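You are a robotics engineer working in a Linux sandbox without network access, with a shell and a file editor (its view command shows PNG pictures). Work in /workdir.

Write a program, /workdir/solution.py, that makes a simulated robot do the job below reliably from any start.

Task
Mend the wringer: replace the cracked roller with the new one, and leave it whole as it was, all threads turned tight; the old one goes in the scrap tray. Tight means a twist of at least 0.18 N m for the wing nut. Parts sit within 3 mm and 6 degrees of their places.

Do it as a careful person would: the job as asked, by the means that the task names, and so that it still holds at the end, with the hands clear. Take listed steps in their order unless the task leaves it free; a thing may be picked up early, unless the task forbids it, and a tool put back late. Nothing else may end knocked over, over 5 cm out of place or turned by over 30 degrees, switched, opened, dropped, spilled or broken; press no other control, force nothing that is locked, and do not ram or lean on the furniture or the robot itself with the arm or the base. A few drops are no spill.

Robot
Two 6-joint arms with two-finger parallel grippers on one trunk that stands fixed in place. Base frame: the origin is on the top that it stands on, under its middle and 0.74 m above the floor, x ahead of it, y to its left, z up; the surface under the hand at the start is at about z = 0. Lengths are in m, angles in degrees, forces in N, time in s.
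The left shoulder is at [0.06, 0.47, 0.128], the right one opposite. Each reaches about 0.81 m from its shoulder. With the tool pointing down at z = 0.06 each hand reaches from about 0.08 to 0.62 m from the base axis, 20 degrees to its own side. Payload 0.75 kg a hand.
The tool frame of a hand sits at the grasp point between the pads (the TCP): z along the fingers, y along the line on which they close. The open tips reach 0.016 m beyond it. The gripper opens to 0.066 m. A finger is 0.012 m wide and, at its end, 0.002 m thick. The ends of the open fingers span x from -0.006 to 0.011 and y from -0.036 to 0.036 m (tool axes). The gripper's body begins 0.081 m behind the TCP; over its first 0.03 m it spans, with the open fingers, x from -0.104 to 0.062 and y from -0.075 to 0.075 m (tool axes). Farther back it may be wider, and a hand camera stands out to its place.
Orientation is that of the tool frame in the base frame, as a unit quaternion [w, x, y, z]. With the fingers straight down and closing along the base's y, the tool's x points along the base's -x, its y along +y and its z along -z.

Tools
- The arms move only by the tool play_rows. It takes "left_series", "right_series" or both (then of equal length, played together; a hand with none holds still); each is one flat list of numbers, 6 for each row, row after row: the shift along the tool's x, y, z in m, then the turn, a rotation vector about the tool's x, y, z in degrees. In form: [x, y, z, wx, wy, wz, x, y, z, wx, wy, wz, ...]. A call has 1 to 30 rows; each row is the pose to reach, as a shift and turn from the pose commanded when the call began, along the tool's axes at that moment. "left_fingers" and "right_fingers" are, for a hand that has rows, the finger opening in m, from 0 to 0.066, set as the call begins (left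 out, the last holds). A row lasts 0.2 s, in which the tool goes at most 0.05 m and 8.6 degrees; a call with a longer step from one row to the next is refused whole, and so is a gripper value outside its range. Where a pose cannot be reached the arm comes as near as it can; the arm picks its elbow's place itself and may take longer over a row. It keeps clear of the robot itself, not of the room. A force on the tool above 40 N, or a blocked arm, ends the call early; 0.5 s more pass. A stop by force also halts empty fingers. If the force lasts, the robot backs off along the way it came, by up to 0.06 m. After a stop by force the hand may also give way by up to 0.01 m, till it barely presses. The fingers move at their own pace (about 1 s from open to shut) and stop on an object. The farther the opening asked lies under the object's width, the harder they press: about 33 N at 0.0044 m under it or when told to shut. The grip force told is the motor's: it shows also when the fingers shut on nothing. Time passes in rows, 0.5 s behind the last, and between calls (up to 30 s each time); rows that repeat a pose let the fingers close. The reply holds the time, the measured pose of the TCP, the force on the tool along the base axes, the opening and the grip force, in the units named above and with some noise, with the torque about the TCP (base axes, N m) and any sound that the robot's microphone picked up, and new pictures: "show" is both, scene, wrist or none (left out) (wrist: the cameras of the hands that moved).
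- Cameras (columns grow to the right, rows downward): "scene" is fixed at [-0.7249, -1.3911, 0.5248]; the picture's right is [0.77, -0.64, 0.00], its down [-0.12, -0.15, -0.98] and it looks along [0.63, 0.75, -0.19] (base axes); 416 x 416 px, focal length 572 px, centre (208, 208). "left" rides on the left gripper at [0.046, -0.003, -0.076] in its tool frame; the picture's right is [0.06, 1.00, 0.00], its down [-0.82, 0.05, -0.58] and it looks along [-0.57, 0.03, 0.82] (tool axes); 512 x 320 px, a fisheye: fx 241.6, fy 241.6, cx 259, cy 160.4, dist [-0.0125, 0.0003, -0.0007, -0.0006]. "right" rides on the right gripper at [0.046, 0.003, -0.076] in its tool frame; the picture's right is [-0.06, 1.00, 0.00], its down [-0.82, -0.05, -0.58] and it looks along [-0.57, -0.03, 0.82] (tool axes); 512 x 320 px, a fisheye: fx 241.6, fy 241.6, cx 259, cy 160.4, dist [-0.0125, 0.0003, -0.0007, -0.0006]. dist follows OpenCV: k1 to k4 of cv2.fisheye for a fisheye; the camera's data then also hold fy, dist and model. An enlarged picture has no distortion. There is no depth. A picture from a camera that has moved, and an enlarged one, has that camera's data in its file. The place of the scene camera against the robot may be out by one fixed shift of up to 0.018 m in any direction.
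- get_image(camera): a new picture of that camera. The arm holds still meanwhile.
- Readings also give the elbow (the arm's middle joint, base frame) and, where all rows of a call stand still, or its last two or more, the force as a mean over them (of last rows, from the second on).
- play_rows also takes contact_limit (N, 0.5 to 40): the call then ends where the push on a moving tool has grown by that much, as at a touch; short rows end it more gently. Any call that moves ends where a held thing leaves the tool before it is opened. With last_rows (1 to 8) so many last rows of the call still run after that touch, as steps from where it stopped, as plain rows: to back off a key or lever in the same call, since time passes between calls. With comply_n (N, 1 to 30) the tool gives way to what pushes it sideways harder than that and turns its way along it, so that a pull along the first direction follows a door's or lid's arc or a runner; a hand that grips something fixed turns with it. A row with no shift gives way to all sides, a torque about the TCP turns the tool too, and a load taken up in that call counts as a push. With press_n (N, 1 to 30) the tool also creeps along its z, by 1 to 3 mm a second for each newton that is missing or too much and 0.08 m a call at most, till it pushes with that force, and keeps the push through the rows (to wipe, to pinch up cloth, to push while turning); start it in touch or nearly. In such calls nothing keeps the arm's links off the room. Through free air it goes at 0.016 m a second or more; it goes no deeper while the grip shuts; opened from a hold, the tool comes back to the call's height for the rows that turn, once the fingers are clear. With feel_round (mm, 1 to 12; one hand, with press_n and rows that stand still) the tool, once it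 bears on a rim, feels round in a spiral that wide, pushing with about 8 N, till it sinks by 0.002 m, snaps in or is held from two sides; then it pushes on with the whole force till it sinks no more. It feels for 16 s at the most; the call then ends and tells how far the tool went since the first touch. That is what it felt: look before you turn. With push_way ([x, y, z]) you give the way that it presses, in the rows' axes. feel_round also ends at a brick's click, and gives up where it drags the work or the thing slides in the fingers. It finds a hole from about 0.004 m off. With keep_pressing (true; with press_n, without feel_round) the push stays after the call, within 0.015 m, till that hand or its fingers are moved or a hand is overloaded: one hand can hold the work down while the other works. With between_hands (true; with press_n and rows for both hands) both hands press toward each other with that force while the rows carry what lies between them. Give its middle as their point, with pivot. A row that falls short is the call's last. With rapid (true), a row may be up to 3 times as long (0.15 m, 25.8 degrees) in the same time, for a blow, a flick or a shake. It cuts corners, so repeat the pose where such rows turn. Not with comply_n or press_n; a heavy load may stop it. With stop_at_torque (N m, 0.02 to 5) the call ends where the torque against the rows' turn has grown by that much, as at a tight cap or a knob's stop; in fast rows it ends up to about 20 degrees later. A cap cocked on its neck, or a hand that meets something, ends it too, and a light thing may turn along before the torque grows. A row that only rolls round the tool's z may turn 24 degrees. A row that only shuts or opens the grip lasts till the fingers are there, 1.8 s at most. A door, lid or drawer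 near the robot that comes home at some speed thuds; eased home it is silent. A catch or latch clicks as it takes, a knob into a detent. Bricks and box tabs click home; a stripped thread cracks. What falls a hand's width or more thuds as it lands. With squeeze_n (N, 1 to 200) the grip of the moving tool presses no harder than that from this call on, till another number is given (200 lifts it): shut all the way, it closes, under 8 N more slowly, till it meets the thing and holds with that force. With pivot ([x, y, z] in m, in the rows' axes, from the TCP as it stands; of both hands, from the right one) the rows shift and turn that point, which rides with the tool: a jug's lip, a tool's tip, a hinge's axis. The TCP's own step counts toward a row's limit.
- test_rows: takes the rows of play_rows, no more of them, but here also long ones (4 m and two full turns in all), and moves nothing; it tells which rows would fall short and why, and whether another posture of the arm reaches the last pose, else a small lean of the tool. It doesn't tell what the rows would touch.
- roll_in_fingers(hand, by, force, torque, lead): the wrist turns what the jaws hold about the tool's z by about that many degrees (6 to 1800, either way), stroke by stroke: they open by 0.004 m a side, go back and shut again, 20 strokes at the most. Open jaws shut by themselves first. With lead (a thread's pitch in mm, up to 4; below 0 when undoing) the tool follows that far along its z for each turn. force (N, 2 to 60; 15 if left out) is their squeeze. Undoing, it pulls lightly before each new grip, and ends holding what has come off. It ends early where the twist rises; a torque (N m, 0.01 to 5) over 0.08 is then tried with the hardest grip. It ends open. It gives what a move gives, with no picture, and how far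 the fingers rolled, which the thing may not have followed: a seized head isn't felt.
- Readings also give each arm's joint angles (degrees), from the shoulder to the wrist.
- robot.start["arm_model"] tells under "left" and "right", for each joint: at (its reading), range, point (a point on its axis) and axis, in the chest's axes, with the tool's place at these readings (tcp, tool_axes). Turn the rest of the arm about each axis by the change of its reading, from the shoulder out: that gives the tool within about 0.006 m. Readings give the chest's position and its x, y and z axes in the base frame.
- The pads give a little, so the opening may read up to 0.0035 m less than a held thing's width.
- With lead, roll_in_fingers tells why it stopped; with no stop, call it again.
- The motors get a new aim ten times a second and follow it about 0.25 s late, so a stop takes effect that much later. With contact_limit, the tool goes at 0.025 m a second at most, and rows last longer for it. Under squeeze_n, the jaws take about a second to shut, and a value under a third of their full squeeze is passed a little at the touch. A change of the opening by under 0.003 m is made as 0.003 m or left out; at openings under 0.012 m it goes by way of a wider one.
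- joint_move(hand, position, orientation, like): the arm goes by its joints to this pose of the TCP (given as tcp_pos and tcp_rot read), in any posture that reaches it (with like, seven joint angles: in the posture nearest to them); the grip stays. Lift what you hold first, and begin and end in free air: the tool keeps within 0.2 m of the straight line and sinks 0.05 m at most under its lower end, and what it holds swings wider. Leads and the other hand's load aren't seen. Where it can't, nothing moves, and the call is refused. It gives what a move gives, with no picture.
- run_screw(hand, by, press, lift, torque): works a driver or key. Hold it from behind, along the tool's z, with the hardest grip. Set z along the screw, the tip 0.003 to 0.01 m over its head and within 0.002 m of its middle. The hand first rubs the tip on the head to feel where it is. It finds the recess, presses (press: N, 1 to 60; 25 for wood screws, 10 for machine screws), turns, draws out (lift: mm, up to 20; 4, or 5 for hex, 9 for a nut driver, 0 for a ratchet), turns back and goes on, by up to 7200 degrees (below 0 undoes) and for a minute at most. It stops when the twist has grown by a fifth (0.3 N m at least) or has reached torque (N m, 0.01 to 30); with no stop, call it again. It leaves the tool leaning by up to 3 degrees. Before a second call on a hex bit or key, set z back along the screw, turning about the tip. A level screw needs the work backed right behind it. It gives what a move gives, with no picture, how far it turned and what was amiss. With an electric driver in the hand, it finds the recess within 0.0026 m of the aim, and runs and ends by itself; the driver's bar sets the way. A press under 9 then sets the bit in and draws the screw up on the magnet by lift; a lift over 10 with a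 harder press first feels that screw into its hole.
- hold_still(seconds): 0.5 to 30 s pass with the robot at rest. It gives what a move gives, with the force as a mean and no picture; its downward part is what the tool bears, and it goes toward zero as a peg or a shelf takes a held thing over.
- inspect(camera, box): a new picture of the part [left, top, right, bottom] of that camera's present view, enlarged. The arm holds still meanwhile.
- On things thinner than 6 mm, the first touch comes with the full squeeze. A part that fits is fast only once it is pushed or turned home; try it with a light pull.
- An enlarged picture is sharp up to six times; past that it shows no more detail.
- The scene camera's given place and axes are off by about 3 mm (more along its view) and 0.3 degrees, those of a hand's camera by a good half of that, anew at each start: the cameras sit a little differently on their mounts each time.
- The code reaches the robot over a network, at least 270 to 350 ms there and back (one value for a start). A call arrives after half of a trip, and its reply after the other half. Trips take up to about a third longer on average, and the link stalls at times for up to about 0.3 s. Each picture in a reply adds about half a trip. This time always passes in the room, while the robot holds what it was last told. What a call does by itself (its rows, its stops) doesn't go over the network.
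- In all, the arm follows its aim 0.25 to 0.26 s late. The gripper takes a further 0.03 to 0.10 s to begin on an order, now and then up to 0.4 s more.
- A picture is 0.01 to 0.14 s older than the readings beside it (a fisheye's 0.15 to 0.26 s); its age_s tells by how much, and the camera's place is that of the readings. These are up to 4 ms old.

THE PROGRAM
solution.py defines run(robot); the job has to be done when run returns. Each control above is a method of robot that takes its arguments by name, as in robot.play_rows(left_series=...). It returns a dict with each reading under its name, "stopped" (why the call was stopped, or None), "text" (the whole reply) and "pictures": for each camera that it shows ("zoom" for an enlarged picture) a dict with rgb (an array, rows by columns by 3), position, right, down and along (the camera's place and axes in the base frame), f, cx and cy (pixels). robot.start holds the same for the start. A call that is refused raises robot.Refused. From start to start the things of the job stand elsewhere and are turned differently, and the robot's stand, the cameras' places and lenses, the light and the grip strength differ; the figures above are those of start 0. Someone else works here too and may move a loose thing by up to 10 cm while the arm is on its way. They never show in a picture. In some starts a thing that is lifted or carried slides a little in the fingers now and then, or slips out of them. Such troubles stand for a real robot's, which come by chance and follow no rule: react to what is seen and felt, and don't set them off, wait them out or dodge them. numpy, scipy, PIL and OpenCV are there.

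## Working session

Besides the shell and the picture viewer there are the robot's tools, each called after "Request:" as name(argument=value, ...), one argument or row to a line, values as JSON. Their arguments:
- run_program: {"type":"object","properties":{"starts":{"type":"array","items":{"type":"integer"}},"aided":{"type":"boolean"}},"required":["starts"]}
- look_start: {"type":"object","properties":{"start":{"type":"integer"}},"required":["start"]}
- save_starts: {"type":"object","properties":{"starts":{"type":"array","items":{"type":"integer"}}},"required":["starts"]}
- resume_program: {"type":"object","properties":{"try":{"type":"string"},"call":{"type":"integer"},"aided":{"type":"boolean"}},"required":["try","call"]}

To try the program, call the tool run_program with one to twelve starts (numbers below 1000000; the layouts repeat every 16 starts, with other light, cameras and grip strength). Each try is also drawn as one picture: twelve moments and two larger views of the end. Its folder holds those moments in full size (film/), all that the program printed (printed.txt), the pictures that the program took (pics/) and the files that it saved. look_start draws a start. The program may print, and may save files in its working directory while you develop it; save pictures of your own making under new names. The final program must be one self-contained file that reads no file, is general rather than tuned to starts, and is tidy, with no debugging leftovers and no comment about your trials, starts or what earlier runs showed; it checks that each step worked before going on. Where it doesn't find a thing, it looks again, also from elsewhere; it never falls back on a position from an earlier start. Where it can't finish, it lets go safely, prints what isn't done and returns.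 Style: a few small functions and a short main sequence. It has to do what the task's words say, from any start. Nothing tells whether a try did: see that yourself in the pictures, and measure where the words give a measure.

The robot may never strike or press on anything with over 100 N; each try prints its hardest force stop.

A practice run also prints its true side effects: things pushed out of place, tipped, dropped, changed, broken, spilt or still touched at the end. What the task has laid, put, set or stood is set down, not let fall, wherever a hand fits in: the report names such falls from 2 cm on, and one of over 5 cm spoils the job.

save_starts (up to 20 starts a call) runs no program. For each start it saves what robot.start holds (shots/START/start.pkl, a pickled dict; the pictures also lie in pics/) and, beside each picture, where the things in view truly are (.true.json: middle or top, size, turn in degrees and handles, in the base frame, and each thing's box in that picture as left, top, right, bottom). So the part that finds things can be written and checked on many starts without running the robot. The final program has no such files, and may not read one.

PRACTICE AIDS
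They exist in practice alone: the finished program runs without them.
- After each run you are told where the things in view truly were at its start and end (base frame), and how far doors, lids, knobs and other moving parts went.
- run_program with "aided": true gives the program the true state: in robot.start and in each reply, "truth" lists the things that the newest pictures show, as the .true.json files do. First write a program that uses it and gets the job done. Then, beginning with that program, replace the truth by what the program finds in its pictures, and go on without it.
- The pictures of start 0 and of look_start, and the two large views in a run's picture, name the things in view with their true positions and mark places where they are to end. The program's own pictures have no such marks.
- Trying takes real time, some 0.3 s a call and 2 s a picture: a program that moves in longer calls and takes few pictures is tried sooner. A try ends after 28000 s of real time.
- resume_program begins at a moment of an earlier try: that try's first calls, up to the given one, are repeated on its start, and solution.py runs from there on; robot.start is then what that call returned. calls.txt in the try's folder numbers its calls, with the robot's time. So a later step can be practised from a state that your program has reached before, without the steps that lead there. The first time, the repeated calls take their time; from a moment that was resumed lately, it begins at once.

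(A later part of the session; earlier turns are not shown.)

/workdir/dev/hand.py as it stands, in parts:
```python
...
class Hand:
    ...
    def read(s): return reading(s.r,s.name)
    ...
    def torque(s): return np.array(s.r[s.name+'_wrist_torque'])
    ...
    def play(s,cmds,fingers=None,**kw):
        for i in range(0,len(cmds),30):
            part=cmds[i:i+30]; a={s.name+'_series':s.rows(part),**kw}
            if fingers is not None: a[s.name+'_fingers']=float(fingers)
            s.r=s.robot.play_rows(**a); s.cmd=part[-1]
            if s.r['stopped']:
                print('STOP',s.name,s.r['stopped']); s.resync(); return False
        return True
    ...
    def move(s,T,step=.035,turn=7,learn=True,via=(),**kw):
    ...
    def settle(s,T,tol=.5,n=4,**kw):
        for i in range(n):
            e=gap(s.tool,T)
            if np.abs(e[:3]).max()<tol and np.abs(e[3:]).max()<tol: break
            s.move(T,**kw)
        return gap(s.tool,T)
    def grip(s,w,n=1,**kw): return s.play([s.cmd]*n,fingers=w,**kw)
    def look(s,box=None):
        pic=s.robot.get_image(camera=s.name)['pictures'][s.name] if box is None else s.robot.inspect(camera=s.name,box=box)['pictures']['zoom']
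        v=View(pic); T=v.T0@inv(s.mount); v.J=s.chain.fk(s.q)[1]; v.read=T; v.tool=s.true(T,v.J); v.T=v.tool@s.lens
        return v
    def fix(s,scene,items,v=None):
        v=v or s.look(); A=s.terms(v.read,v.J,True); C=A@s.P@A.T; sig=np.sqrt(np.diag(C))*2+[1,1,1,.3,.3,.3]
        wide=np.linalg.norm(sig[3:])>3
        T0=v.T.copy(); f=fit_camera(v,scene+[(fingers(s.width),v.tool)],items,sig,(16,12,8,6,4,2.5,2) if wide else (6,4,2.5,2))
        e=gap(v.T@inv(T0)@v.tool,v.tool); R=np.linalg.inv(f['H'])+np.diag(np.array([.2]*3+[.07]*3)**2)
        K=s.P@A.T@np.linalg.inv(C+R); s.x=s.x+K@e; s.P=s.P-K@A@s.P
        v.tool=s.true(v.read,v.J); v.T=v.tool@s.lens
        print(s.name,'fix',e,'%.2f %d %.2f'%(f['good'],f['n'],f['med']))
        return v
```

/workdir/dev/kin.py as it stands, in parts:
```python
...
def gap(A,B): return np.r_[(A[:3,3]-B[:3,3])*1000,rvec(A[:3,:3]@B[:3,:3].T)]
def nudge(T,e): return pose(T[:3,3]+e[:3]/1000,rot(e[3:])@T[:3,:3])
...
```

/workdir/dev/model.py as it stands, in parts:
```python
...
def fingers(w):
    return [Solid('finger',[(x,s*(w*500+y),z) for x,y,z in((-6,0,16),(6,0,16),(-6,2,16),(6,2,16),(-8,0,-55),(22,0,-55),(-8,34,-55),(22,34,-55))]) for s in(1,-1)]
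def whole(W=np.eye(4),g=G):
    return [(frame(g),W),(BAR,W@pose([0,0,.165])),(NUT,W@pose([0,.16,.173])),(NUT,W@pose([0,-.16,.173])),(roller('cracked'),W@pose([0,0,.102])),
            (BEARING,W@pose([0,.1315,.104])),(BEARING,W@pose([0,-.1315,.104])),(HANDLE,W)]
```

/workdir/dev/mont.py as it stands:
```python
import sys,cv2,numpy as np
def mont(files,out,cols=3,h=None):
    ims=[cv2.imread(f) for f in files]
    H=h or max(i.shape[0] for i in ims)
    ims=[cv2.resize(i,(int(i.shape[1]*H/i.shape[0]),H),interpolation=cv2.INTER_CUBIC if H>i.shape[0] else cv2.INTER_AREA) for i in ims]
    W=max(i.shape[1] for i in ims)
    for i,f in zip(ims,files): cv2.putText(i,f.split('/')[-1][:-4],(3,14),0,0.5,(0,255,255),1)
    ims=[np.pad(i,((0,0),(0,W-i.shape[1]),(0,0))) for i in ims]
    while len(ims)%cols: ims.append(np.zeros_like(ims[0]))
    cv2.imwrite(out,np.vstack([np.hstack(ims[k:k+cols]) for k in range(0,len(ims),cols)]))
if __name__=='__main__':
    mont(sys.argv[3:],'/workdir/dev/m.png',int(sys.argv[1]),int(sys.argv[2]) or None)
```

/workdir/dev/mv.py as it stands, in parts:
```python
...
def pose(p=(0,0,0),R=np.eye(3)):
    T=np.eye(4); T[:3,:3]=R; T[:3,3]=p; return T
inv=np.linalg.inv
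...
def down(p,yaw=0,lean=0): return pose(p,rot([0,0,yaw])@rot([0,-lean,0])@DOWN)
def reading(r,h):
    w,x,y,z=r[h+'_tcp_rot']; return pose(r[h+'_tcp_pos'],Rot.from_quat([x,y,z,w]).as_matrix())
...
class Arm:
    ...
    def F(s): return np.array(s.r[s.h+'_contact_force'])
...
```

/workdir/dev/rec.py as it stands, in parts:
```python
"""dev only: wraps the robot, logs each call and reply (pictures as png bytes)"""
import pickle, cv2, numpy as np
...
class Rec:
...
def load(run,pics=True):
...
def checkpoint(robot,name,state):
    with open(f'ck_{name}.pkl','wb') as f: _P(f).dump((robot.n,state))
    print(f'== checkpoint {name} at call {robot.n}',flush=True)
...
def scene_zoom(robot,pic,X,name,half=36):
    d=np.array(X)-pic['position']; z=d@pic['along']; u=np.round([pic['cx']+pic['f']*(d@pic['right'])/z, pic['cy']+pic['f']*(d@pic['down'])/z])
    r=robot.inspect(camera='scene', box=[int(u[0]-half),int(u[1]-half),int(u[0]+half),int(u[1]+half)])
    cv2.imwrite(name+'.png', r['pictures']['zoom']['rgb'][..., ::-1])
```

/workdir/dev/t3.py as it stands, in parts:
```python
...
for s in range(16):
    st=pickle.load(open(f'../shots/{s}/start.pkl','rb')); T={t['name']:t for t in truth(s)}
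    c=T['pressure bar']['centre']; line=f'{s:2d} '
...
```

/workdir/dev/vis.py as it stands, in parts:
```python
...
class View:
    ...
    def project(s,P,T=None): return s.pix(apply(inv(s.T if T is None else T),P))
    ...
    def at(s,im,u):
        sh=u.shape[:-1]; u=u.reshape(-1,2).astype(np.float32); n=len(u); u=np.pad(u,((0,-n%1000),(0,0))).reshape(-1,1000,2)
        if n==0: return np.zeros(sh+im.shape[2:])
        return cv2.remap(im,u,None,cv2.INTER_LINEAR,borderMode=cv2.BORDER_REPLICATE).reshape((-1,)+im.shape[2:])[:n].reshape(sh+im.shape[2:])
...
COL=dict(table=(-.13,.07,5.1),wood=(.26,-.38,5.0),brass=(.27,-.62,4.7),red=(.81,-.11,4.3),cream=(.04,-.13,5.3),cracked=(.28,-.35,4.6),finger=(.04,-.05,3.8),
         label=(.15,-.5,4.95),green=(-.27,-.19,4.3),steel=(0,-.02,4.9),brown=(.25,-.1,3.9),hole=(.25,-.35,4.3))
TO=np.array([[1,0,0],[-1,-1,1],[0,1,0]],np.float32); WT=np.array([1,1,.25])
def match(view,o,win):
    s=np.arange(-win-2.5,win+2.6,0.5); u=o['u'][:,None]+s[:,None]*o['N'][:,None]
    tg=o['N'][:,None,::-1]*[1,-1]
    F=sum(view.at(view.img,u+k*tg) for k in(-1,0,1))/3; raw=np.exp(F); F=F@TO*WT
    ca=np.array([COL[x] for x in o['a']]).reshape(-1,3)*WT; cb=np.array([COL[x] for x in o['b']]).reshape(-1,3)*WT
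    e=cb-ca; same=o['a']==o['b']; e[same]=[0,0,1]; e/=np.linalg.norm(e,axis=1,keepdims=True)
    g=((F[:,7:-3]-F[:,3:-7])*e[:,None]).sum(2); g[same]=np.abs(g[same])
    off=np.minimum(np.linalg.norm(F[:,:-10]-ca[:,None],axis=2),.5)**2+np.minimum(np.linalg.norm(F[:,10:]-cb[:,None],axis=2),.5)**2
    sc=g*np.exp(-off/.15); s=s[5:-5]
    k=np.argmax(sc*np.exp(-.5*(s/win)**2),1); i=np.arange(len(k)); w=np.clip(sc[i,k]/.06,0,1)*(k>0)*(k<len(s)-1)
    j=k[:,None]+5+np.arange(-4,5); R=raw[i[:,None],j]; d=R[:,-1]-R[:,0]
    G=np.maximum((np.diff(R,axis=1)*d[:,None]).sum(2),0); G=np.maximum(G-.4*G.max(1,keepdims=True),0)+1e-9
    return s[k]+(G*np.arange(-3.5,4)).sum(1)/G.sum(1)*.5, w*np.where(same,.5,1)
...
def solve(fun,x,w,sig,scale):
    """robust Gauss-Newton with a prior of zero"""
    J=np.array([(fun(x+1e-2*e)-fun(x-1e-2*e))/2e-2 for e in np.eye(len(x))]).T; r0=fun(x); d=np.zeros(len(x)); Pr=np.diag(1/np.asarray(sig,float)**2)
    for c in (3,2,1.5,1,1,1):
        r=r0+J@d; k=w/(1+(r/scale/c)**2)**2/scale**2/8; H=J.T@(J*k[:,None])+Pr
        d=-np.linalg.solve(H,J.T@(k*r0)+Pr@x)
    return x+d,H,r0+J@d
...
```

Request:
run_program(
  starts=[8],
  aided=true,
)

```text
start 8: the program crashed; ended at 80 s after 50 calls; force stops 2, the hardest at 53 N; side effects: wr bar is still touched; wr nut0 is still touched; picture: runs/007_start8/film.png
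truly, at the start (base frame, m): new roller middle [0.224, 0.183, 0.031], turned -129.0 degrees; pressure bar middle [0.31, -0.06, 0.165], turned -90.0 degrees; sprung bearing middle [0.31, 0.071, 0.13], turned -90.0 degrees; sprung bearing middle [0.31, -0.192, 0.13], turned -90.0 degrees; wing nut middle [0.31, 0.1, 0.184], turned -90.0 degrees; wing nut middle [0.31, -0.22, 0.184], turned -90.0 degrees; cracked roller middle [0.31, -0.06, 0.102], turned -90.0 degrees; scrap top [0.36, -0.39, 0.004], turned -90.0 degrees; wringer handwheel middle [0.31, -0.09, 0.057], turned to 0.0 degrees (shut 0.0, open 360.0); roller cradle middle [0.263, 0.212, 0.021], turned -5.0 degrees; scrap tray middle [0.36, -0.39, 0.015], turned -90.0 degrees; wringer leaflet middle [0.576, -0.046, 0.133], turned -96.0 degrees
truly, at the end (base frame, m): new roller middle [0.224, 0.183, 0.031], turned -129.0 degrees; pressure bar middle [0.309, -0.06, 0.165], turned -90.0 degrees; sprung bearing middle [0.31, 0.071, 0.13], turned -90.0 degrees; sprung bearing middle [0.31, -0.192, 0.13], turned -90.0 degrees; wing nut middle [0.31, 0.1, 0.184], turned -56.0 degrees; wing nut middle [0.31, -0.22, 0.184], turned -91.0 degrees; cracked roller middle [0.31, -0.06, 0.102], turned -90.0 degrees; scrap top [0.36, -0.39, 0.004], turned -90.0 degrees; roller cradle middle [0.263, 0.212, 0.021], turned -5.0 degrees; wringer handwheel middle [0.31, -0.09, 0.057], turned to 0.0 degrees (shut 0.0, open 360.0); wringer leaflet middle [0.576, -0.046, 0.133], turned -96.0 degrees; scrap tray middle [0.36, -0.39, 0.015], turned -90.0 degrees
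truly, parts that move: wringer handwheel turns from 0 (shut) to 360 (open) degrees: 0 at the start, 0 to 0 on the way, 0 at the end
04 -0.05  0.09  0.  ] 0.79 484 0.22
== checkpoint a at call 9
STOP left stopped in row 9 (left hand): the held thing left the tool; the commanded pose is now the measured one
0 w 0.0 [0.65 0.47 0.04] [-12.05  -6.32   3.01] [-12.2   -5.06   7.36] tq 0.02 [-1.4  2.2 -1.5] [0.173, 0.195] -24.0
== checkpoint k0 at call 19
STOP left stopped in row 7 (left hand): the held thing left the tool; the commanded pose is now the measured one
1 w 0.0059 [0.85 0.08 0.26] [-19.96  -3.96  -2.03] [-20.07  -4.15  -1.94] tq -0.23 [ -0.2   1.6 -12.9] [0.173, 0.195] 4.0
STOP left stopped in row 8 (left hand): the force on the tool passed its limit at 53 N (the readings are from after the stop); the commanded pose is now the measured one
== checkpoint k1 at call 29
STOP left stopped in row 6 (left hand): the held thing left the tool; the commanded pose is now the measured one
2 w 0.0028 [ 0.55 -2.13 -1.2 ] [-20.03  -1.06  -2.49] [-20.26   1.03  -2.22] tq 0.19 [ -5.5   7.1 -11.7] [0.173, 0.195] -4.0
STOP left stopped in row 6 (left hand): the force on the tool passed its limit at 52 N (the readings are from after the stop); the commanded pose is now the measured one
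== checkpoint k2 at call 39
STOP left stopped in row 5 (left hand): the held thing left the tool; the commanded pose is now the measured one
3 w 0.0049 [0.71 0.43 0.36] [-15.12  14.34  -1.77] [-15.54  16.24  -1.62] tq -0.01 [-14.   23.8  -3.5] [0.173, 0.195] -53.0
== checkpoint k3 at call 49
Traceback (most recent call last):
  File "solution.py", line 15, in run
    T=down(c+[0,s*.16,z],-90); h.move(T,step=.01); h.settle(T,n=1); h.grip(0); C=h.cmd; e0=gap(h.tool,T)
                               ~~~~~~^^^^^^^^^^^^
  File "/workdir/dev/hand.py", line 68, in move
    ok=s.play(cmds+[cmds[-1]]*2+[nudge(R,-J@s.sag)],**kw)
  File "/workdir/dev/hand.py", line 43, in play
    s.r=s.robot.play_rows(**a); s.cmd=part[-1]
        ~~~~~~~~~~~~~~~~~^^^^^
  File "/workdir/dev/rec.py", line 21, in call
    try: r=getattr(s.r,name)(**kw)
           ~~~~~~~~~~~~~~~~~^^^^^^
Refused: row 1 steps farther than a row can; nothing moved
```

```bash
cd /workdir/dev; cat > show.py <<'E'
import sys
from rec import load
from kin import *
np.set_printoptions(precision=1,suppress=True,linewidth=200)
L=load(sys.argv[1],False); a,b=int(sys.argv[2]),int(sys.argv[3])
for e in L:
    if a<=e['n']<=b:
        r=e['r']; kw=e['kw']; s=f"{e['n']} {e['name']}"
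        for h in('left','right'):
            if (h+'_series' in kw or kw.get('hand')==h) and h+'_tcp_pos' in r:
                ser=np.array(kw.get(h+'_series',[0]*6)).reshape(-1,6)
                s+=f" {h[0]} n{len(ser)} {ser[-1]*[1e3,1e3,1e3,1,1,1]} f{kw.get(h+'_fingers','')} -> {np.array(r[h+'_tcp_pos'])*1000} q{np.array(r[h+'_joint angles'])[[0,1,3,4,5,6]]} F{np.array(r[h+'_contact_force'])} M{r[h+'_wrist_torque']} w{r[h+'_grip_width']} t{r['clock']}"
        print(s,(r.get('stopped') or '')[:70],r.get('refused',''))
E
python3 show.py 007 9 19
```

```text
9 play_rows l n16 [  0.2   0.3  -1.1  -0.2  -0.1 -90. ] f -> [316.9 102.  207.3] q[ 57.   18.6  68.9  -4.3  93.4 -33.6] F[ 2.8 -3.7  2. ] M[-0.02, 0.06, -0.04] w0.0661 t18.9  
10 play_rows l n6 [-0.2 -1.7 20.   0.2  0.2  0.2] f -> [314.7 104.4 185.4] q[ 57.   18.4  73.4  -4.2  89.9 -33.4] F[ 0.1 -0.6 -2. ] M[-0.01, -0.11, 0.01] w0.0661 t20.9  
11 play_rows l n4 [-0.5  0.3 -0.4 -0.  -0.1  0.1] f -> [314.8 104.1 186. ] q[ 57.   18.4  73.2  -4.2  90.  -33.4] F[-1.9  1.7 -2. ] M[-0.03, -0.05, 0.01] w0.0661 t22.6  
12 play_rows l n1 [ 0.  0.  0. -0.  0.  0.] f0.0 -> [316.3 104.2 186.2] q[ 56.9  18.4  73.2  -4.4  89.8 -33.4] F[ 2.1 -3.   0.3] M[0.1, -0.01, -0.06] w0.0336 t24.0  
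13 play_rows l n9 [   0.    0.    0.   -0.   -0. -180.] f -> [303.7  97.4 188.9] q[ 58.3  18.1  73.2  -3.3  90.  145.7] F[ 1.3 -1.4  2.4] M[0.08, 0.1, 0.02] w0.0 t27.2 stopped in row 9 (left hand): the held thing left the tool; the comman 
14 play_rows l n2 [-0.3 -0.4 -8.  -0.   0.  -0. ] f -> [303.6  98.6 193.3] q[ 58.3  18.1  72.3  -3.4  91.2 145.7] F[-1.4  2.2 -1.5] M[-0.08, 0.01, -0.03] w0.0 t28.4  
15 inspect  
16 get_image  
17 play_rows l n1 [ 0.3  0.4  8.  -0.   0.  -0. ] f -> [304.9  96.4 190.8] q[ 58.3  18.1  72.9  -3.4  90.  145.7] F[ 2. -4.  5.] M[0.06, 0.05, -0.04] w0.0 t30.4  
18 play_rows l n1 [ 0.  0.  0. -0.  0. -0.] f0.06 -> [302.   95.5 190.7] q[ 58.6  18.   72.9  -3.2  90.1 145.7] F[-1.   0.7  0.8] M[-0.01, 0.03, -0.05] w0.0598 t32.3  
19 play_rows l n8 [  0.   0.   0.   0.   0. 180.] f -> [304.4  97.2 190.3] q[ 58.4  18.   72.9  -3.6  90.1 -34. ] F[ 0.  -0.4  1.4] M[0.06, 0.01, 0.1] w0.0598 t34.9  
```

```bash
cd /workdir/dev; python3 - <<'E'
s=open('vis.py').read()
s=s.replace("hole=(.25,-.35,4.3))","hole=(.25,-.35,4.3),any=(.04,-.05,5.))")
s=s.replace("    off=np.minimum(np.linalg.norm(F[:,:-10]-ca[:,None],axis=2),.5)**2+np.minimum(np.linalg.norm(F[:,10:]-cb[:,None],axis=2),.5)**2",
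"    off=np.minimum(np.linalg.norm(F[:,:-10]-ca[:,None],axis=2),.5)**2*(o['a']!='any')[:,None]+np.minimum(np.linalg.norm(F[:,10:]-cb[:,None],axis=2),.5)**2*(o['b']!='any')[:,None]")
open('vis.py','w').write(s)
E
cat > t6.py <<'E'
from model import *
import pickle
from rec import load
from scipy.optimize import least_squares
np.set_printoptions(precision=2,suppress=True,linewidth=170)
# silhouette lines of a finger: top (outer, x+), tip (inner face end), low (inner face, x-)
def lines(g,w):
    a,b,t,xt,yt,xl,y0=g; P=[];D=[]
    for s in(1,-1):
        y=w*500+y0
        for A,B,n in(((a,y+t,16),(xt,y+yt,-20),24),((a,y,16),(-b,y,16),5),((-b,y,16),(-xl,y,-20),24)):
            A=np.array(A)*[1,s,1];B=np.array(B)*[1,s,1]; k=np.linspace(.08 if n>5 else .25,1 if n>5 else .75,n)[:,None]; P.append(A+(B-A)*k); D.append(np.tile((B-A)/np.linalg.norm(B-A),(n,1))*-s)
    return np.vstack(P)/1000,np.vstack(D)
V=[]
for s in range(16):
    st=pickle.load(open(f'../shots/{s}/start.pkl','rb'))
    for h in('left','right'):
        v=View(st['pictures'][h]); v.T=inv(reading(st,h))@v.T; V.append((v,st[h+'_grip_width'],f'{s}{h[0]}'))
for e in load('004'):
    if e['name']=='play_rows': last=e['r']
    if e['name']=='get_image' and e['n'] in(49,51,53,122,124,126):
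        h=e['kw']['camera']; v=View(e['r']['pictures'][h]); v.T=inv(reading(last,h))@v.T; V.append((v,last[h+'_grip_width'],'1'+h[0]))
ids=sorted(set(x[2] for x in V)); g=np.array([4,4,1.5,14,17,8,0.]); X=np.zeros((len(ids),3))
for win in(12,8,5,3,2,2):
    obs=[]
    for v,w,i in V:
        P,D=lines(g,w); P=P-X[ids.index(i)]/1000; u=v.project(P); tg=v.project(P+1e-4*D)-u; N=np.c_[-tg[:,1],tg[:,0]]/np.linalg.norm(tg,axis=1,keepdims=True)
        o=dict(u=u,N=N,a=np.array(['any']*len(u)),b=np.array(['finger']*len(u))); d,wt=match(v,o,win); obs.append((u+d[:,None]*N,N,wt))
    def res(p):
        X=p[7:].reshape(-1,3)
        return np.concatenate([((v.project(lines(p[:7],w)[0]-X[ids.index(i)]/1000)-U)*N).sum(1)*wt for (v,w,i),(U,N,wt) in zip(V,obs)]+[p[7:]*.5,[p[2]-1.5]])
    r=least_squares(res,np.r_[g,X.ravel()],loss='soft_l1',f_scale=.5,max_nfev=8); g=r.x[:7]; X=r.x[7:].reshape(-1,3)
    print(win,g,np.median(np.abs(r.fun)),np.mean([o[2].mean() for o in obs]))
print({i:x.round(1).tolist() for i,x in zip(ids,X)},X.mean(0),X.std(0))
ims=[]
for v,w,i in [V[16],V[3],V[-1],V[-5]]:
    im=cv2.resize(v.rgb[60:240,100:420,::-1],None,fx=3,fy=3,interpolation=cv2.INTER_CUBIC)
    for u in v.project(lines(g,w)[0]-X[ids.index(i)]/1000): cv2.circle(im,tuple(np.round((u-[100,60]+.5)*3-.5).astype(int).tolist()),1,(255,0,255),-1)
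    ims.append(im)
cv2.imwrite('m.png',np.vstack([np.hstack(ims[:2]),np.hstack(ims[2:])]))
E
time python3 t6.py
```

```text
12 [ 2.97  2.29  1.27 12.7  16.83  8.12  0.2 ] 0.2558400046126163 0.5614017464666603
8 [ 3.21  2.24  1.36 11.31 16.55  8.12  0.3 ] 0.19252165855954428 0.5486106156207197
5 [ 3.82  2.32  1.5  10.57 16.33  8.21  0.35] 0.13160309635746145 0.5369214469869051
3 [ 3.77  2.93  1.42 10.39 14.1   8.82  0.74] 0.07948977416427529 0.5205959911796083
2 [ 4.2   2.88  1.47 11.48 10.83  8.77  0.7 ] 0.05809618726037487 0.5139838248551928
2 [ 4.7   2.84  1.45 12.83  7.36  8.73  0.68] 0.06045828729554214 0.5141728598796468
{'0l': [1.3, 2.2, -5.8], '0r': [1.2, 0.4, -7.0], '10l': [1.9, 1.8, -3.7], '10r': [2.4, -0.2, -4.3], '11l': [-1.1, 0.0, -0.2], '11r': [-1.8, -0.1, -1.7], '12l': [1.5, -1.4, -3.2], '12r': [0.2, 1.0, -1.7], '13l': [1.4, -1.8, -5.4], '13r': [0.2, -0.7, -3.0], '14l': [-2.2, -0.8, -4.3], '14r': [-0.6, -0.0, -1.4], '15l': [2.8, -1.3, -4.0], '15r': [-1.3, -1.0, -1.2], '1l': [-0.2, 0.4, -3.5], '1r': [-1.1, -0.9, -1.6], '2l': [0.9, 1.0, -4.8], '2r': [0.1, 0.8, -1.0], '3l': [-3.4, -0.9, 6.6], '3r': [-1.6, -1.6, 0.6], '4l': [0.1, 0.4, -4.4], '4r': [-1.3, 1.1, -3.3], '5l': [1.6, 1.7, -3.6], '5r': [-0.8, -1.5, -0.3], '6l': [0.3, 1.9, -0.7], '6r': [0.2, 1.8, -2.6], '7l': [0.6, 1.4, -3.6], '7r': [1.2, 0.2, -2.5], '8l': [-0.8, 1.4, -3.7], '8r': [-1.2, 0.2, -1.3], '9l': [-0.1, 0.6, -0.7], '9r': [-0.5, -0.5, -1.4]} [-0.    0.18 -2.46] [1.38 1.13 2.4 ]
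real	0m26.188s
user	0m29.928s
sys	0m0.244s
```

View /workdir/dev/m.png

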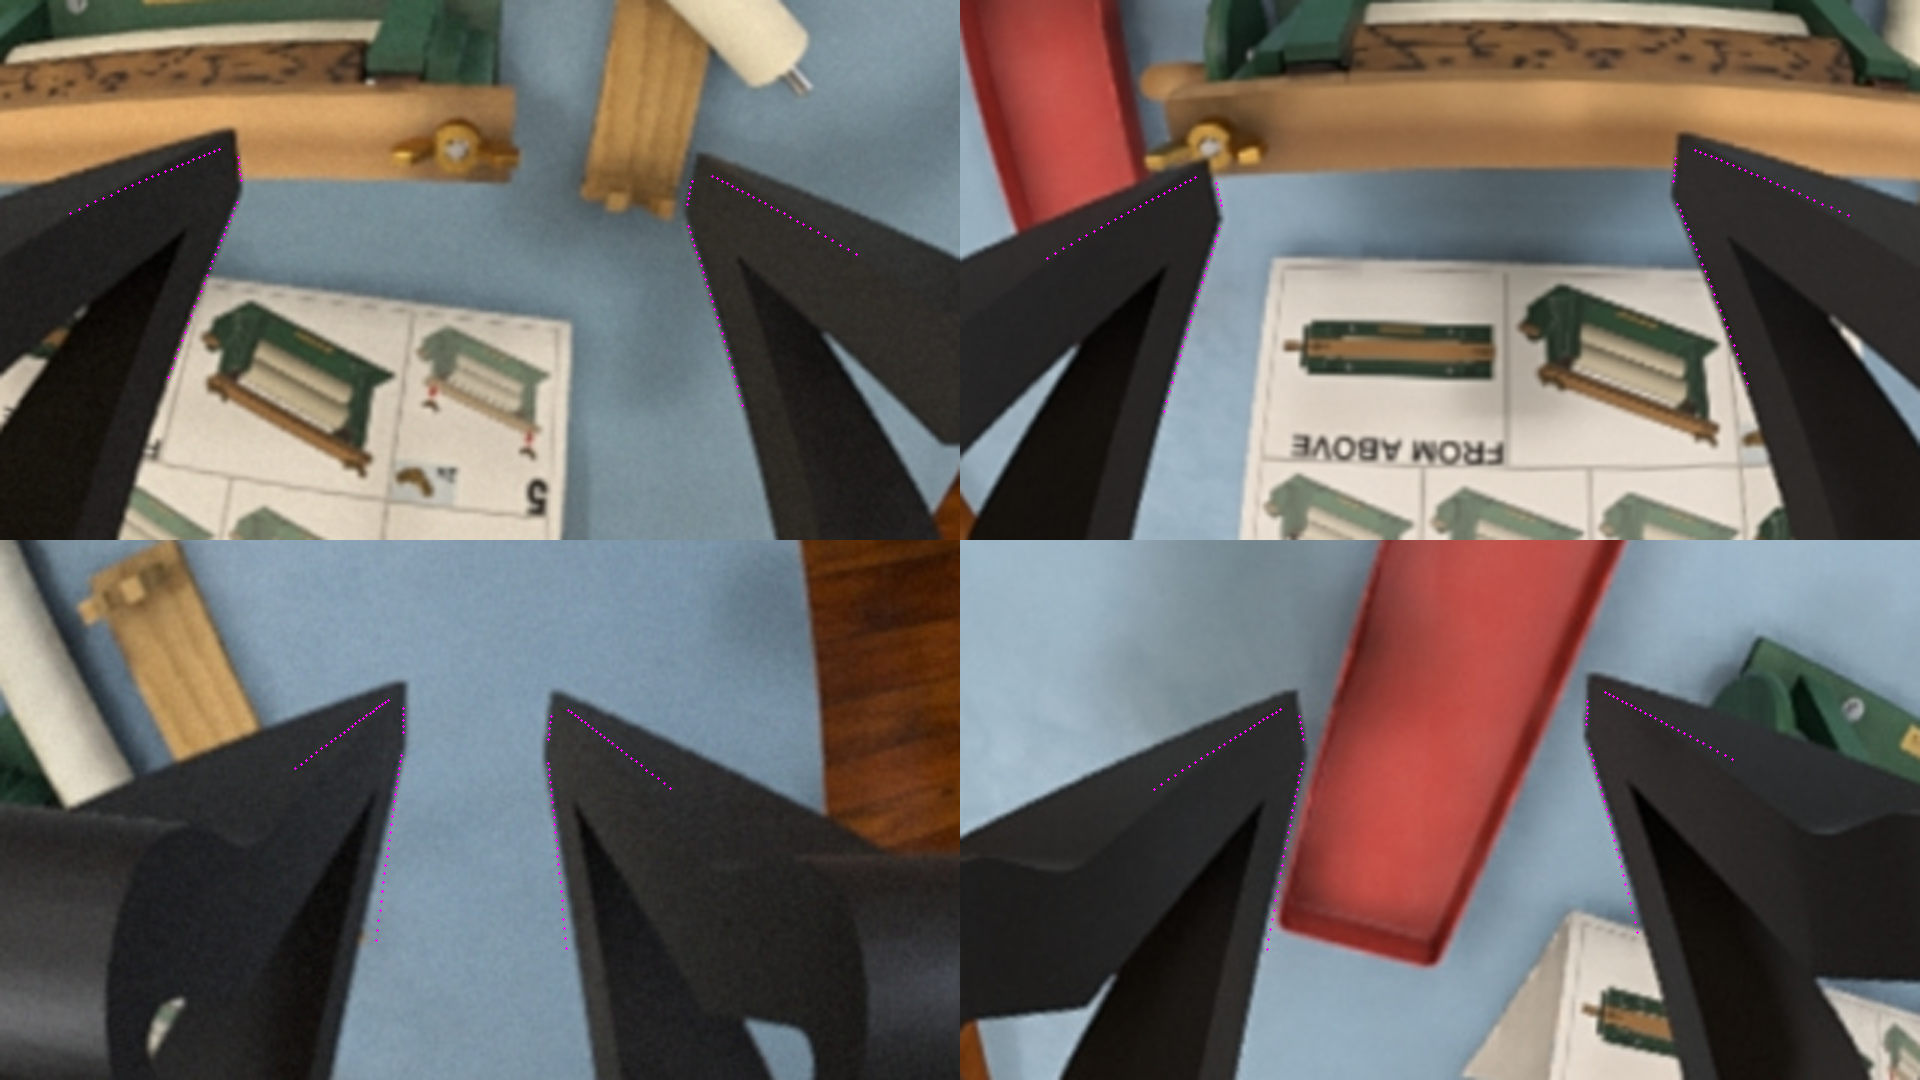

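```bash
cd /workdir/dev; python3 - <<'E'
s=open('t6.py').read()
s=s.replace("a,b,t,xt,yt,xl,y0=g","a,b,t,xt,yt,xl,y0,yl=g")
s=s.replace("((a,y+t,16),(xt,y+yt,-20),24)","((xt,y+yt,-20),(a,y+t,16),24)").replace("(-xl,y,-20),24)","(-xl,y+yl,-20),24)").replace("np.linspace(.08 if n>5 else .25,1 if n>5 else .75,n)","np.linspace(.08 if n>5 else .25,.92 if n>5 else .75,n)")
s=s.replace("g=np.array([4,4,1.5,14,17,8,0.])","g=np.array([5,3,1.5,14,17,8,0.,1])").replace("p[7:]","p[8:]").replace("p[:7]","p[:8]").replace("r.x[:7]","r.x[:8]").replace("r.x[7:]","r.x[8:]").replace("[p[2]-1.5]","[(p[2]-1.5)*.3]").replace("p[8:]*.5","p[8:]*.15")
open('t6.py','w').write(s)
E
time python3 t6.py; python3 -c "
import cv2; im=cv2.imread('m.png'); cv2.imwrite('m.png',cv2.resize(im,None,fx=.6,fy=.6,interpolation=cv2.INTER_AREA))"
```

```text
12 [ 7.81  2.4   2.25 15.16 17.37  9.14  0.11  0.73] 0.48441002377601633 0.8963397974148898
8 [ 7.95  1.87  2.63 15.29 17.89 12.86 -0.13  2.72] 0.18608269302683764 0.892561305546172
5 [ 7.75  1.91  2.94 15.   18.5  14.82 -0.01  3.6 ] 0.12601388091765728 0.8911535233903793
3 [ 7.76  1.93  2.85 14.97 18.5  14.92 -0.    3.63] 0.11861560105405979 0.8875099693192572
2 [ 7.76  1.93  2.85 14.96 18.53 14.93 -0.    3.63] 0.11795557052483865 0.8868085727021842
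2 [ 7.76  1.93  2.86 14.97 18.53 14.93 -0.    3.64] 0.11844872310493162 0.8867996657207455
{'0l': [1.3, 2.2, -3.7], '0r': [1.0, 0.4, -5.2], '10l': [1.8, 1.8, -1.9], '10r': [2.3, -0.2, -2.5], '11l': [-1.2, -0.1, 2.2], '11r': [-2.1, 0.0, -0.1], '12l': [1.3, -1.5, -1.6], '12r': [0.1, 1.2, 0.7], '13l': [1.4, -1.9, -2.8], '13r': [0.1, -0.7, -1.0], '14l': [-2.4, -0.8, -2.5], '14r': [-0.7, 0.0, 0.4], '15l': [2.7, -1.4, -2.1], '15r': [-1.4, -0.9, 1.0], '1l': [0.0, 0.5, -0.9], '1r': [-0.9, -0.9, 0.8], '2l': [0.9, 0.9, -2.5], '2r': [-0.0, 0.9, 0.9], '3l': [0.3, 1.7, 0.3], '3r': [-1.9, -1.7, 2.2], '4l': [-0.1, 0.4, -2.7], '4r': [-1.5, 1.2, -1.5], '5l': [1.6, 1.7, -1.4], '5r': [-1.0, -1.5, 1.6], '6l': [0.3, 1.8, 1.6], '6r': [0.0, 1.8, -0.9], '7l': [0.6, 1.3, -1.5], '7r': [1.0, 0.2, -0.8], '8l': [-1.0, 1.3, -1.9], '8r': [-1.3, 0.3, 1.2], '9l': [-0.2, 0.5, 1.6], '9r': [-0.7, -0.4, 0.5]} [ 0.01  0.26 -0.7 ] [1.27 1.15 1.81]
real	0m26.969s
user	0m29.593s
sys	0m0.190s
```

View /workdir/dev/m.png

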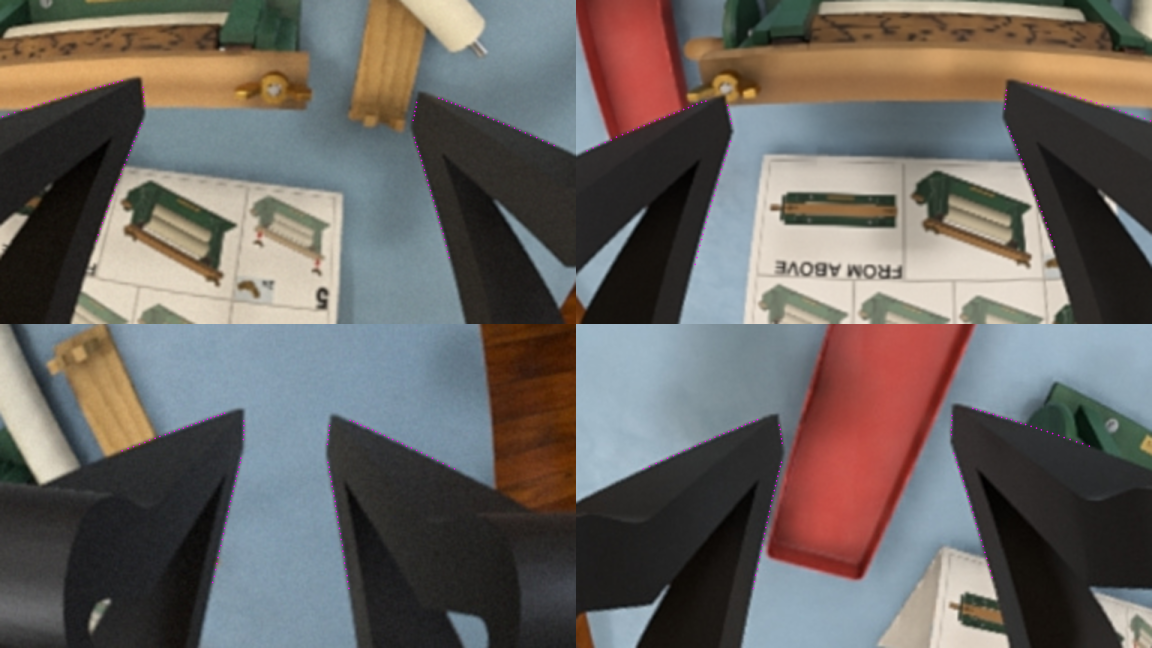

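```bash
cd /workdir/dev; python3 - <<'E'
s=open('hand.py').read()
s=s.replace("    def fix(s,scene,items,v=None):","""    def learn(s,A,e,R):
        K=s.P@A.T@np.linalg.inv(A@s.P@A.T+R); s.x=s.x+K@e; s.P=s.P-K@A@s.P
    def fingertips(s,v=None):
        v=v or s.look(); rim=np.array([(15,18.5,-20),(7.8,2.9,16),(7.8,0,16),(-1.9,0,16),(-1.9,0,16),(-14.9,3.6,-20)])/1000+[0,s.width/2,0]
        P=[];D=[]
        for m in(1,-1):
            for (a,b),t in zip(rim.reshape(3,2,3)*[1,m,1],(np.linspace(.08,.92,24),np.linspace(.25,.75,5),np.linspace(.08,.92,24))):
                P.append(a+(b-a)*t[:,None]); D.append(np.tile((a-b)*m,(len(t),1)))
        P=np.vstack(P);D=np.vstack(D); x=np.zeros(3); T=s.lens; at=lambda x,P: v.project(P-x/1000,T)
        for win in(12,8,5,3,2):
            u=at(x,P); tg=at(x,P+D*.01)-u; N=np.c_[-tg[:,1],tg[:,0]]/np.linalg.norm(tg,axis=1,keepdims=True)
            d,w=match(v,dict(u=u,N=N,a=np.array(['any']*len(u)),b=np.array(['finger']*len(u))),win); U=u+d[:,None]*N
            x,H,r=solve(lambda x:((at(x,P)-U)*N).sum(1),x,w,[6,6,6],max(win/4,.5))
        print(s.name,'fingertips',x,np.mean((np.abs(r)<.7)*(w>.3)))
        s.learn(np.eye(24)[6:9],x,np.eye(3)*.3**2)
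    def fix(s,scene,items,v=None):""")
s=s.replace("        K=s.P@A.T@np.linalg.inv(C+R); s.x=s.x+K@e; s.P=s.P-K@A@s.P\n","        s.learn(A,e,R)\n")
open('hand.py','w').write(s)
s=open('model.py').read()
s=s.replace("((-6,0,16),(6,0,16),(-6,2,16),(6,2,16),(-8,0,-55),(22,0,-55),(-8,34,-55),(22,34,-55))","((-3,-.5,17),(9,-.5,17),(-3,3,17),(9,3,17),(-29,6,-55),(23,6,-55),(-29,35,-55),(23,35,-55))")
open('model.py','w').write(s)
E
cat > ../solution.py <<'E'
import sys; sys.path.insert(0,'/workdir/dev')
from rec import *
from hand import *
np.set_printoptions(precision=2,suppress=True,linewidth=160)
def run(robot):
    robot=Rec(robot); cam=robot.start['pictures']['scene']
    c=np.array([t for t in robot.start['truth'] if t['name']=='pressure bar'][0]['centre']); c[2]=0
    sc=whole(pose(c)); h=Hand(robot,'left'); s=1; h.fingertips()
    for p,yaw in (([-.06,.16,.28],0),([0,.16,.23],0),([0,.16,.23],180),([0,.16,.21],180)):
        T=down(c+np.array(p)*[1,s,1],-s*yaw); h.move(T); h.fix(sc,range(7))
    z=.173+.016+.002
    T=down(c+[0,s*.16,.21],-90); h.move(T); print(h.x)
    checkpoint(robot,'a',(h,c,cam))
    for k in range(16):
        T=down(c+[0,s*.16,z],-90); h.move(T,step=.01); h.settle(T,n=1); h.grip(0); C=h.cmd; e0=gap(h.tool,T)
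        if not .014<h.width<.02: print('width',h.width); return
        if not h.play([C@pose(R=rot([0,0,-a])) for a in np.linspace(20,180,9)]): return
        e1=gap(h.tool,T); tq=h.torque[2]; C=h.cmd
        h.play([nudge(C,np.array([0,0,8.,0,0,0]))]*2); e2=gap(h.tool,T); F=h.force
        t=[t for t in robot.get_image(camera='left')['truth'] if t['name']=='wing nut' and t['centre'][1]>c[1]]
        print(k,'w',h.width,e0[:3],e1[:3],e2[:3],'tq',tq,F,t[0]['foot_top_z'],t[0]['yaw'])
        if e2[2]-e1[2]>4.5: break
        h.play([C]); h.grip(.06); z=t[0]['foot_top_z'][0]+.018
        h.play([C@pose(R=rot([0,0,a])) for a in np.linspace(22.5,180,8)])
        checkpoint(robot,f'k{k}',(h,c,cam,z))
    scene_zoom(robot,cam,T[:3,3],'z_off')
    checkpoint(robot,'off',(h,c,cam))
    h.move(nudge(h.tool,np.array([0,0,15.,0,0,0]))); scene_zoom(robot,cam,T[:3,3],'z_off2');h.look([206,60,326,180])
E
```

```text
(no output)
```

Request:
run_program(
  starts=[8],
  aided=true,
)

```text
start 8: the program ran to its end; ended at 203 s after 126 calls; force stops 1, the hardest at 49 N; side effects: wr nut0 is still touched; picture: runs/008_start8/film.png
truly, at the start (base frame, m): new roller middle [0.224, 0.183, 0.031], turned -129.0 degrees; pressure bar middle [0.31, -0.06, 0.165], turned -90.0 degrees; sprung bearing middle [0.31, 0.071, 0.13], turned -90.0 degrees; sprung bearing middle [0.31, -0.192, 0.13], turned -90.0 degrees; wing nut middle [0.31, 0.1, 0.184], turned -90.0 degrees; wing nut middle [0.31, -0.22, 0.184], turned -90.0 degrees; cracked roller middle [0.31, -0.06, 0.102], turned -90.0 degrees; scrap top [0.36, -0.39, 0.004], turned -90.0 degrees; wringer handwheel middle [0.31, -0.09, 0.057], turned to 0.0 degrees (shut 0.0, open 360.0);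 roller cradle middle [0.263, 0.212, 0.021], turned -5.0 degrees; scrap tray middle [0.36, -0.39, 0.015], turned -90.0 degrees; wringer leaflet middle [0.576, -0.046, 0.133], turned -96.0 degrees
truly, at the end (base frame, m): new roller middle [0.224, 0.183, 0.031], turned -129.0 degrees; pressure bar middle [0.309, -0.06, 0.165], turned -90.0 degrees; sprung bearing middle [0.31, 0.071, 0.13], turned -90.0 degrees; sprung bearing middle [0.31, -0.192, 0.13], turned -90.0 degrees; wing nut middle [0.307, 0.104, 0.213], turned -68.0 degrees; wing nut middle [0.31, -0.22, 0.184], turned -90.0 degrees; cracked roller middle [0.31, -0.06, 0.102], turned -90.0 degrees; scrap top [0.36, -0.39, 0.004], turned -90.0 degrees; roller cradle middle [0.263, 0.212, 0.021], turned -5.0 degrees; wringer handwheel middle [0.31, -0.09, 0.057], turned to 0.0 degrees (shut 0.0, open 360.0); wringer leaflet middle [0.576, -0.046, 0.133], turned -96.0 degrees; scrap tray middle [0.36, -0.39, 0.015], turned -90.0 degrees
truly, parts that move: wringer handwheel turns from 0 (shut) to 360 (open) degrees: 0 at the start, 0 to 0 on the way, 0 at the end
t fix [-8.13 -2.54  4.06 -2.96  2.74 -0.46] 0.74 538 0.24
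left fix [ 0.76  1.38 -0.58 -0.04  0.03 -0.05] 0.83 430 0.20
left fix [ 1.89 -0.59 -0.32 -0.51  0.44 -0.03] 0.78 483 0.23
left fix [ 0.72 -0.4   0.48  0.03  0.13  0.  ] 0.79 478 0.21
[-0.86 -0.4  -0.33  4.08 -0.55 -0.71 -0.36  1.56 -1.76 -0.18 -0.11  0.01 -0.32  1.84 -0.7  -0.19 -0.05  0.27  0.31 -0.01 -0.13 -0.01  0.04 -0.02]
== checkpoint a at call 10
0 w 0.0164 [0.64 1.58 0.95] [ 0.8  -3.29  1.52] [ 0.9  -3.47  1.6 ] tq -0.06 [  1.9  -3.1 -13.6] [0.174, 0.196] 85.0
STOP left stopped in row 8 (left hand): the force on the tool passed its limit at 49 N (the readings are from after the stop); the commanded pose is now the measured one
== checkpoint k0 at call 19
1 w 0.0157 [ 0.43 -0.82 -1.99] [ 0.63 -1.02 -1.36] [ 0.63 -1.12 -1.28] tq -0.11 [ -0.2   1.4 -13.1] [0.174, 0.196] 115.0
== checkpoint k1 at call 28
2 w 0.0157 [ 0.63 -1.41 -0.97] [ 0.52 -0.41 -0.59] [ 0.52 -0.51 -0.5 ] tq -0.08 [ -0.3   1.3 -16.3] [0.174, 0.196] -67.0
== checkpoint k2 at call 37
3 w 0.0157 [ 0.62 -0.71  0.39] [ 0.62 -0.71  0.88] [ 0.51 -0.9   1.04] tq -0.06 [  1.   -0.8 -14.4] [0.175, 0.197] 113.0
== checkpoint k3 at call 45
4 w 0.0157 [ 0.6   0.09 -0.26] [ 0.71 -1.59  0.4 ] [ 0.72 -1.78  0.58] tq -0.05 [  0.6  -0.1 -15.2] [0.176, 0.198] -68.0
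== checkpoint k4 at call 53
5 w 0.0157 [ 0.8   1.08 -0.15] [ 0.62 -2.37  0.55] [ 0.72 -2.46  0.68] tq -0.1 [  1.2  -0.1 -12. ] [0.176, 0.198] 112.0
== checkpoint k5 at call 62
6 w 0.0157 [ 0.7  -0.1   0.67] [ 0.51 -1.48  1.2 ] [ 0.51 -1.57  1.28] tq -0.1 [  0.7   0.8 -16.6] [0.177, 0.199] -68.0
== checkpoint k6 at call 71
7 w 0.0157 [ 0.58 -0.27  0.84] [ 0.7  -1.36  1.49] [ 0.7  -1.36  1.59] tq -0.09 [  1.6  -0.9 -17.1] [0.177, 0.2] 112.0
== checkpoint k7 at call 80
8 w 0.0157 [0.76 0.64 1.91] [ 0.49 -1.95  2.45] [ 0.59 -2.14  2.5 ] tq -0.11 [  0.4  -0.5 -13.6] [0.178, 0.2] -68.0
== checkpoint k8 at call 89
9 w 0.0157 [0.76 0.63 0.24] [ 0.59 -1.96  0.84] [ 0.69 -2.05  0.92] tq -0.07 [  0.6  -1.  -13. ] [0.179, 0.201] 111.0
== checkpoint k9 at call 98
10 w 0.0157 [0.76 0.15 0.61] [ 0.48 -1.73  1.21] [ 0.58 -1.82  1.3 ] tq -0.08 [ -0.2   0.6 -10. ] [0.179, 0.201] -69.0
== checkpoint k10 at call 107
11 w 0.0157 [0.76 0.14 0.05] [ 0.57 -1.74  0.51] [ 0.58 -1.83  0.68] tq -0.11 [-0.1  0.2 -8.6] [0.18, 0.202] 111.0
== checkpoint k11 at call 116
12 w 0.0157 [ 0.64  0.76 -0.02] [ 0.05 -2.21  0.82] [-1.21  0.45  7.62] tq -0.08 [-2.9  2.8 -2.1] [0.187, 0.21] -68.0
== checkpoint off at call 123
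```

```bash
cd /workdir/dev; python3 show.py 008 11 28 | cut -c1-260; cd ..; python3 dev/mont.py 3 480 runs/008*/z_off*.png $(ls runs/008*/pics/*zoom.png | tail -1)
```

```text
11 play_rows l n6 [-1.  -0.4 19.6  0.1 -0.   0.2] f -> [314.3 104.  189.5] q[ 57.1  18.1  73.   -4.2  90.2 -33.6] F[ 0.4 -1.1 -0.7] M[-0.06, 0.0, -0.02] w0.0661 t21.4  
12 play_rows l n4 [-0.1  0.7  0.7  0.1 -0.  -0.2] f -> [314.3 105.  189.4] q[ 57.   18.1  73.   -4.2  90.4 -33.3] F[-1.1  1.9 -1.1] M[-0.06, 0.0, 0.02] w0.0661 t23.1  
13 play_rows l n1 [ 0. -0.  0. -0.  0.  0.] f0.0 -> [316.2 105.5 189.4] q[ 56.9  18.1  73.   -4.4  90.2 -33.3] F[ 2.2 -0.8  1. ] M[0.0, -0.04, 0.02] w0.0168 t24.7  
14 play_rows l n9 [   0.   -0.    0.   -0.   -0. -180.] f -> [316.3 100.6 189.8] q[ 57.1  18.2  72.9  -4.1  89.2 145.7] F[ 4.4 -6.   1.5] M[0.07, 0.0, -0.06] w0.0164 t27.3  
15 play_rows l n2 [-0.5 -0.4 -8.   0.  -0.   0. ] f -> [316.4 100.4 189.9] q[ 57.1  18.6  72.1  -4.1  90.  146.1] F[  1.9  -3.1 -13.6] M[-0.32, -0.23, -0.07] w0.0164 t28.6  
16 get_image  
17 play_rows l n1 [ 0.5  0.4  8.   0.  -0.   0. ] f -> [316.4 100.5 189.9] q[ 57.1  18.6  72.2  -4.1  90.  146.1] F[ 4.6 -6.4  4.3] M[0.08, 0.1, -0.02] w0.0164 t30.1  
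18 play_rows l n1 [ 0.  0.  0.  0. -0.  0.] f0.06 -> [315.4 102.6 188.8] q[ 57.1  18.6  72.4  -4.2  90.3 146.4] F[ 1.  -1.9 -0.1] M[-0.08, 0.01, -0.11] w0.0598 t31.7  
19 play_rows l n8 [  0.   0.   0.  -0.  -0. 180.] f -> [344.7 105.5 188.4] q[54.4 18.8 72.3 -5.5 86.4  3.1] F[-0.6  1.1  0.1] M[-0.03, 0.11, -0.11] w0.0602 t34.2 stopped in row 8 (left hand): the force on the tool passed its limit a 
20 play_rows l n9 [ 16.7 -23.6  -4.1   2.3   3.4  39.2] f -> [321.8 106.9 188.2] q[ 56.3  18.8  72.3  -4.6  90.5 -33.3] F[-0.5  0.7 -1. ] M[-0.08, 0.0, -0.08] w0.0598 t36.9  
21 play_rows l n4 [-2.9 -6.  -1.7  0.2 -0.4  0.8] f -> [316.8 102.5 187.2] q[ 57.   18.7  72.6  -4.2  90.  -33.6] F[ 4.4 -5.7  1.2] M[0.03, 0.06, -0.03] w0.0598 t38.5  
22 play_rows l n1 [ 0.  0.  0. -0. -0.  0.] f0.0 -> [316.  103.1 187.4] q[ 57.   18.7  72.6  -4.3  90.2 -33.2] F[ 3.1 -5.2  0.8] M[0.04, 0.06, -0.03] w0.0157 t40.1  
23 play_rows l n9 [   0.    0.    0.    0.   -0. -180.] f -> [316.2 102.9 188. ] q[ 57.   18.6  72.6  -4.2  90.1 145.9] F[0.8 0.2 0.1] M[0.06, -0.06, -0.11] w0.0157 t42.8  
24 play_rows l n2 [-0.4 -0.4 -8.   0.   0.  -0. ] f -> [316.2 102.8 188.1] q[ 57.   18.9  72.2  -4.2  90.6 146.2] F[ -0.2   1.4 -13.1] M[-0.15, -0.24, -0.07] w0.0157 t44.0  
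25 get_image  
26 play_rows l n1 [ 0.4  0.4  8.   0.   0.  -0. ] f -> [316.2 102.9 188. ] q[ 56.9  18.8  72.3  -4.2  90.4 146.2] F[ 3.8 -5.6  3.5] M[0.21, 0.09, -0.02] w0.0157 t45.5  
27 play_rows l n1 [ 0.  0.  0.  0.  0. -0.] f0.06 -> [316.  103.2 186.3] q[ 56.9  18.7  72.8  -4.1  90.  146.5] F[ 2.1 -2.6 -0.7] M[-0.06, -0.09, 0.02] w0.0605 t47.1  
28 play_rows l n8 [  0.   0.   0.   0.  -0. 180.] f -> [315.3 103.7 187.6] q[ 57.   18.6  72.7  -4.1  90.4 -32.8] F[ 0.6 -0.7 -0.5] M[0.09, 0.02, 0.07] w0.0605 t49.6  
```

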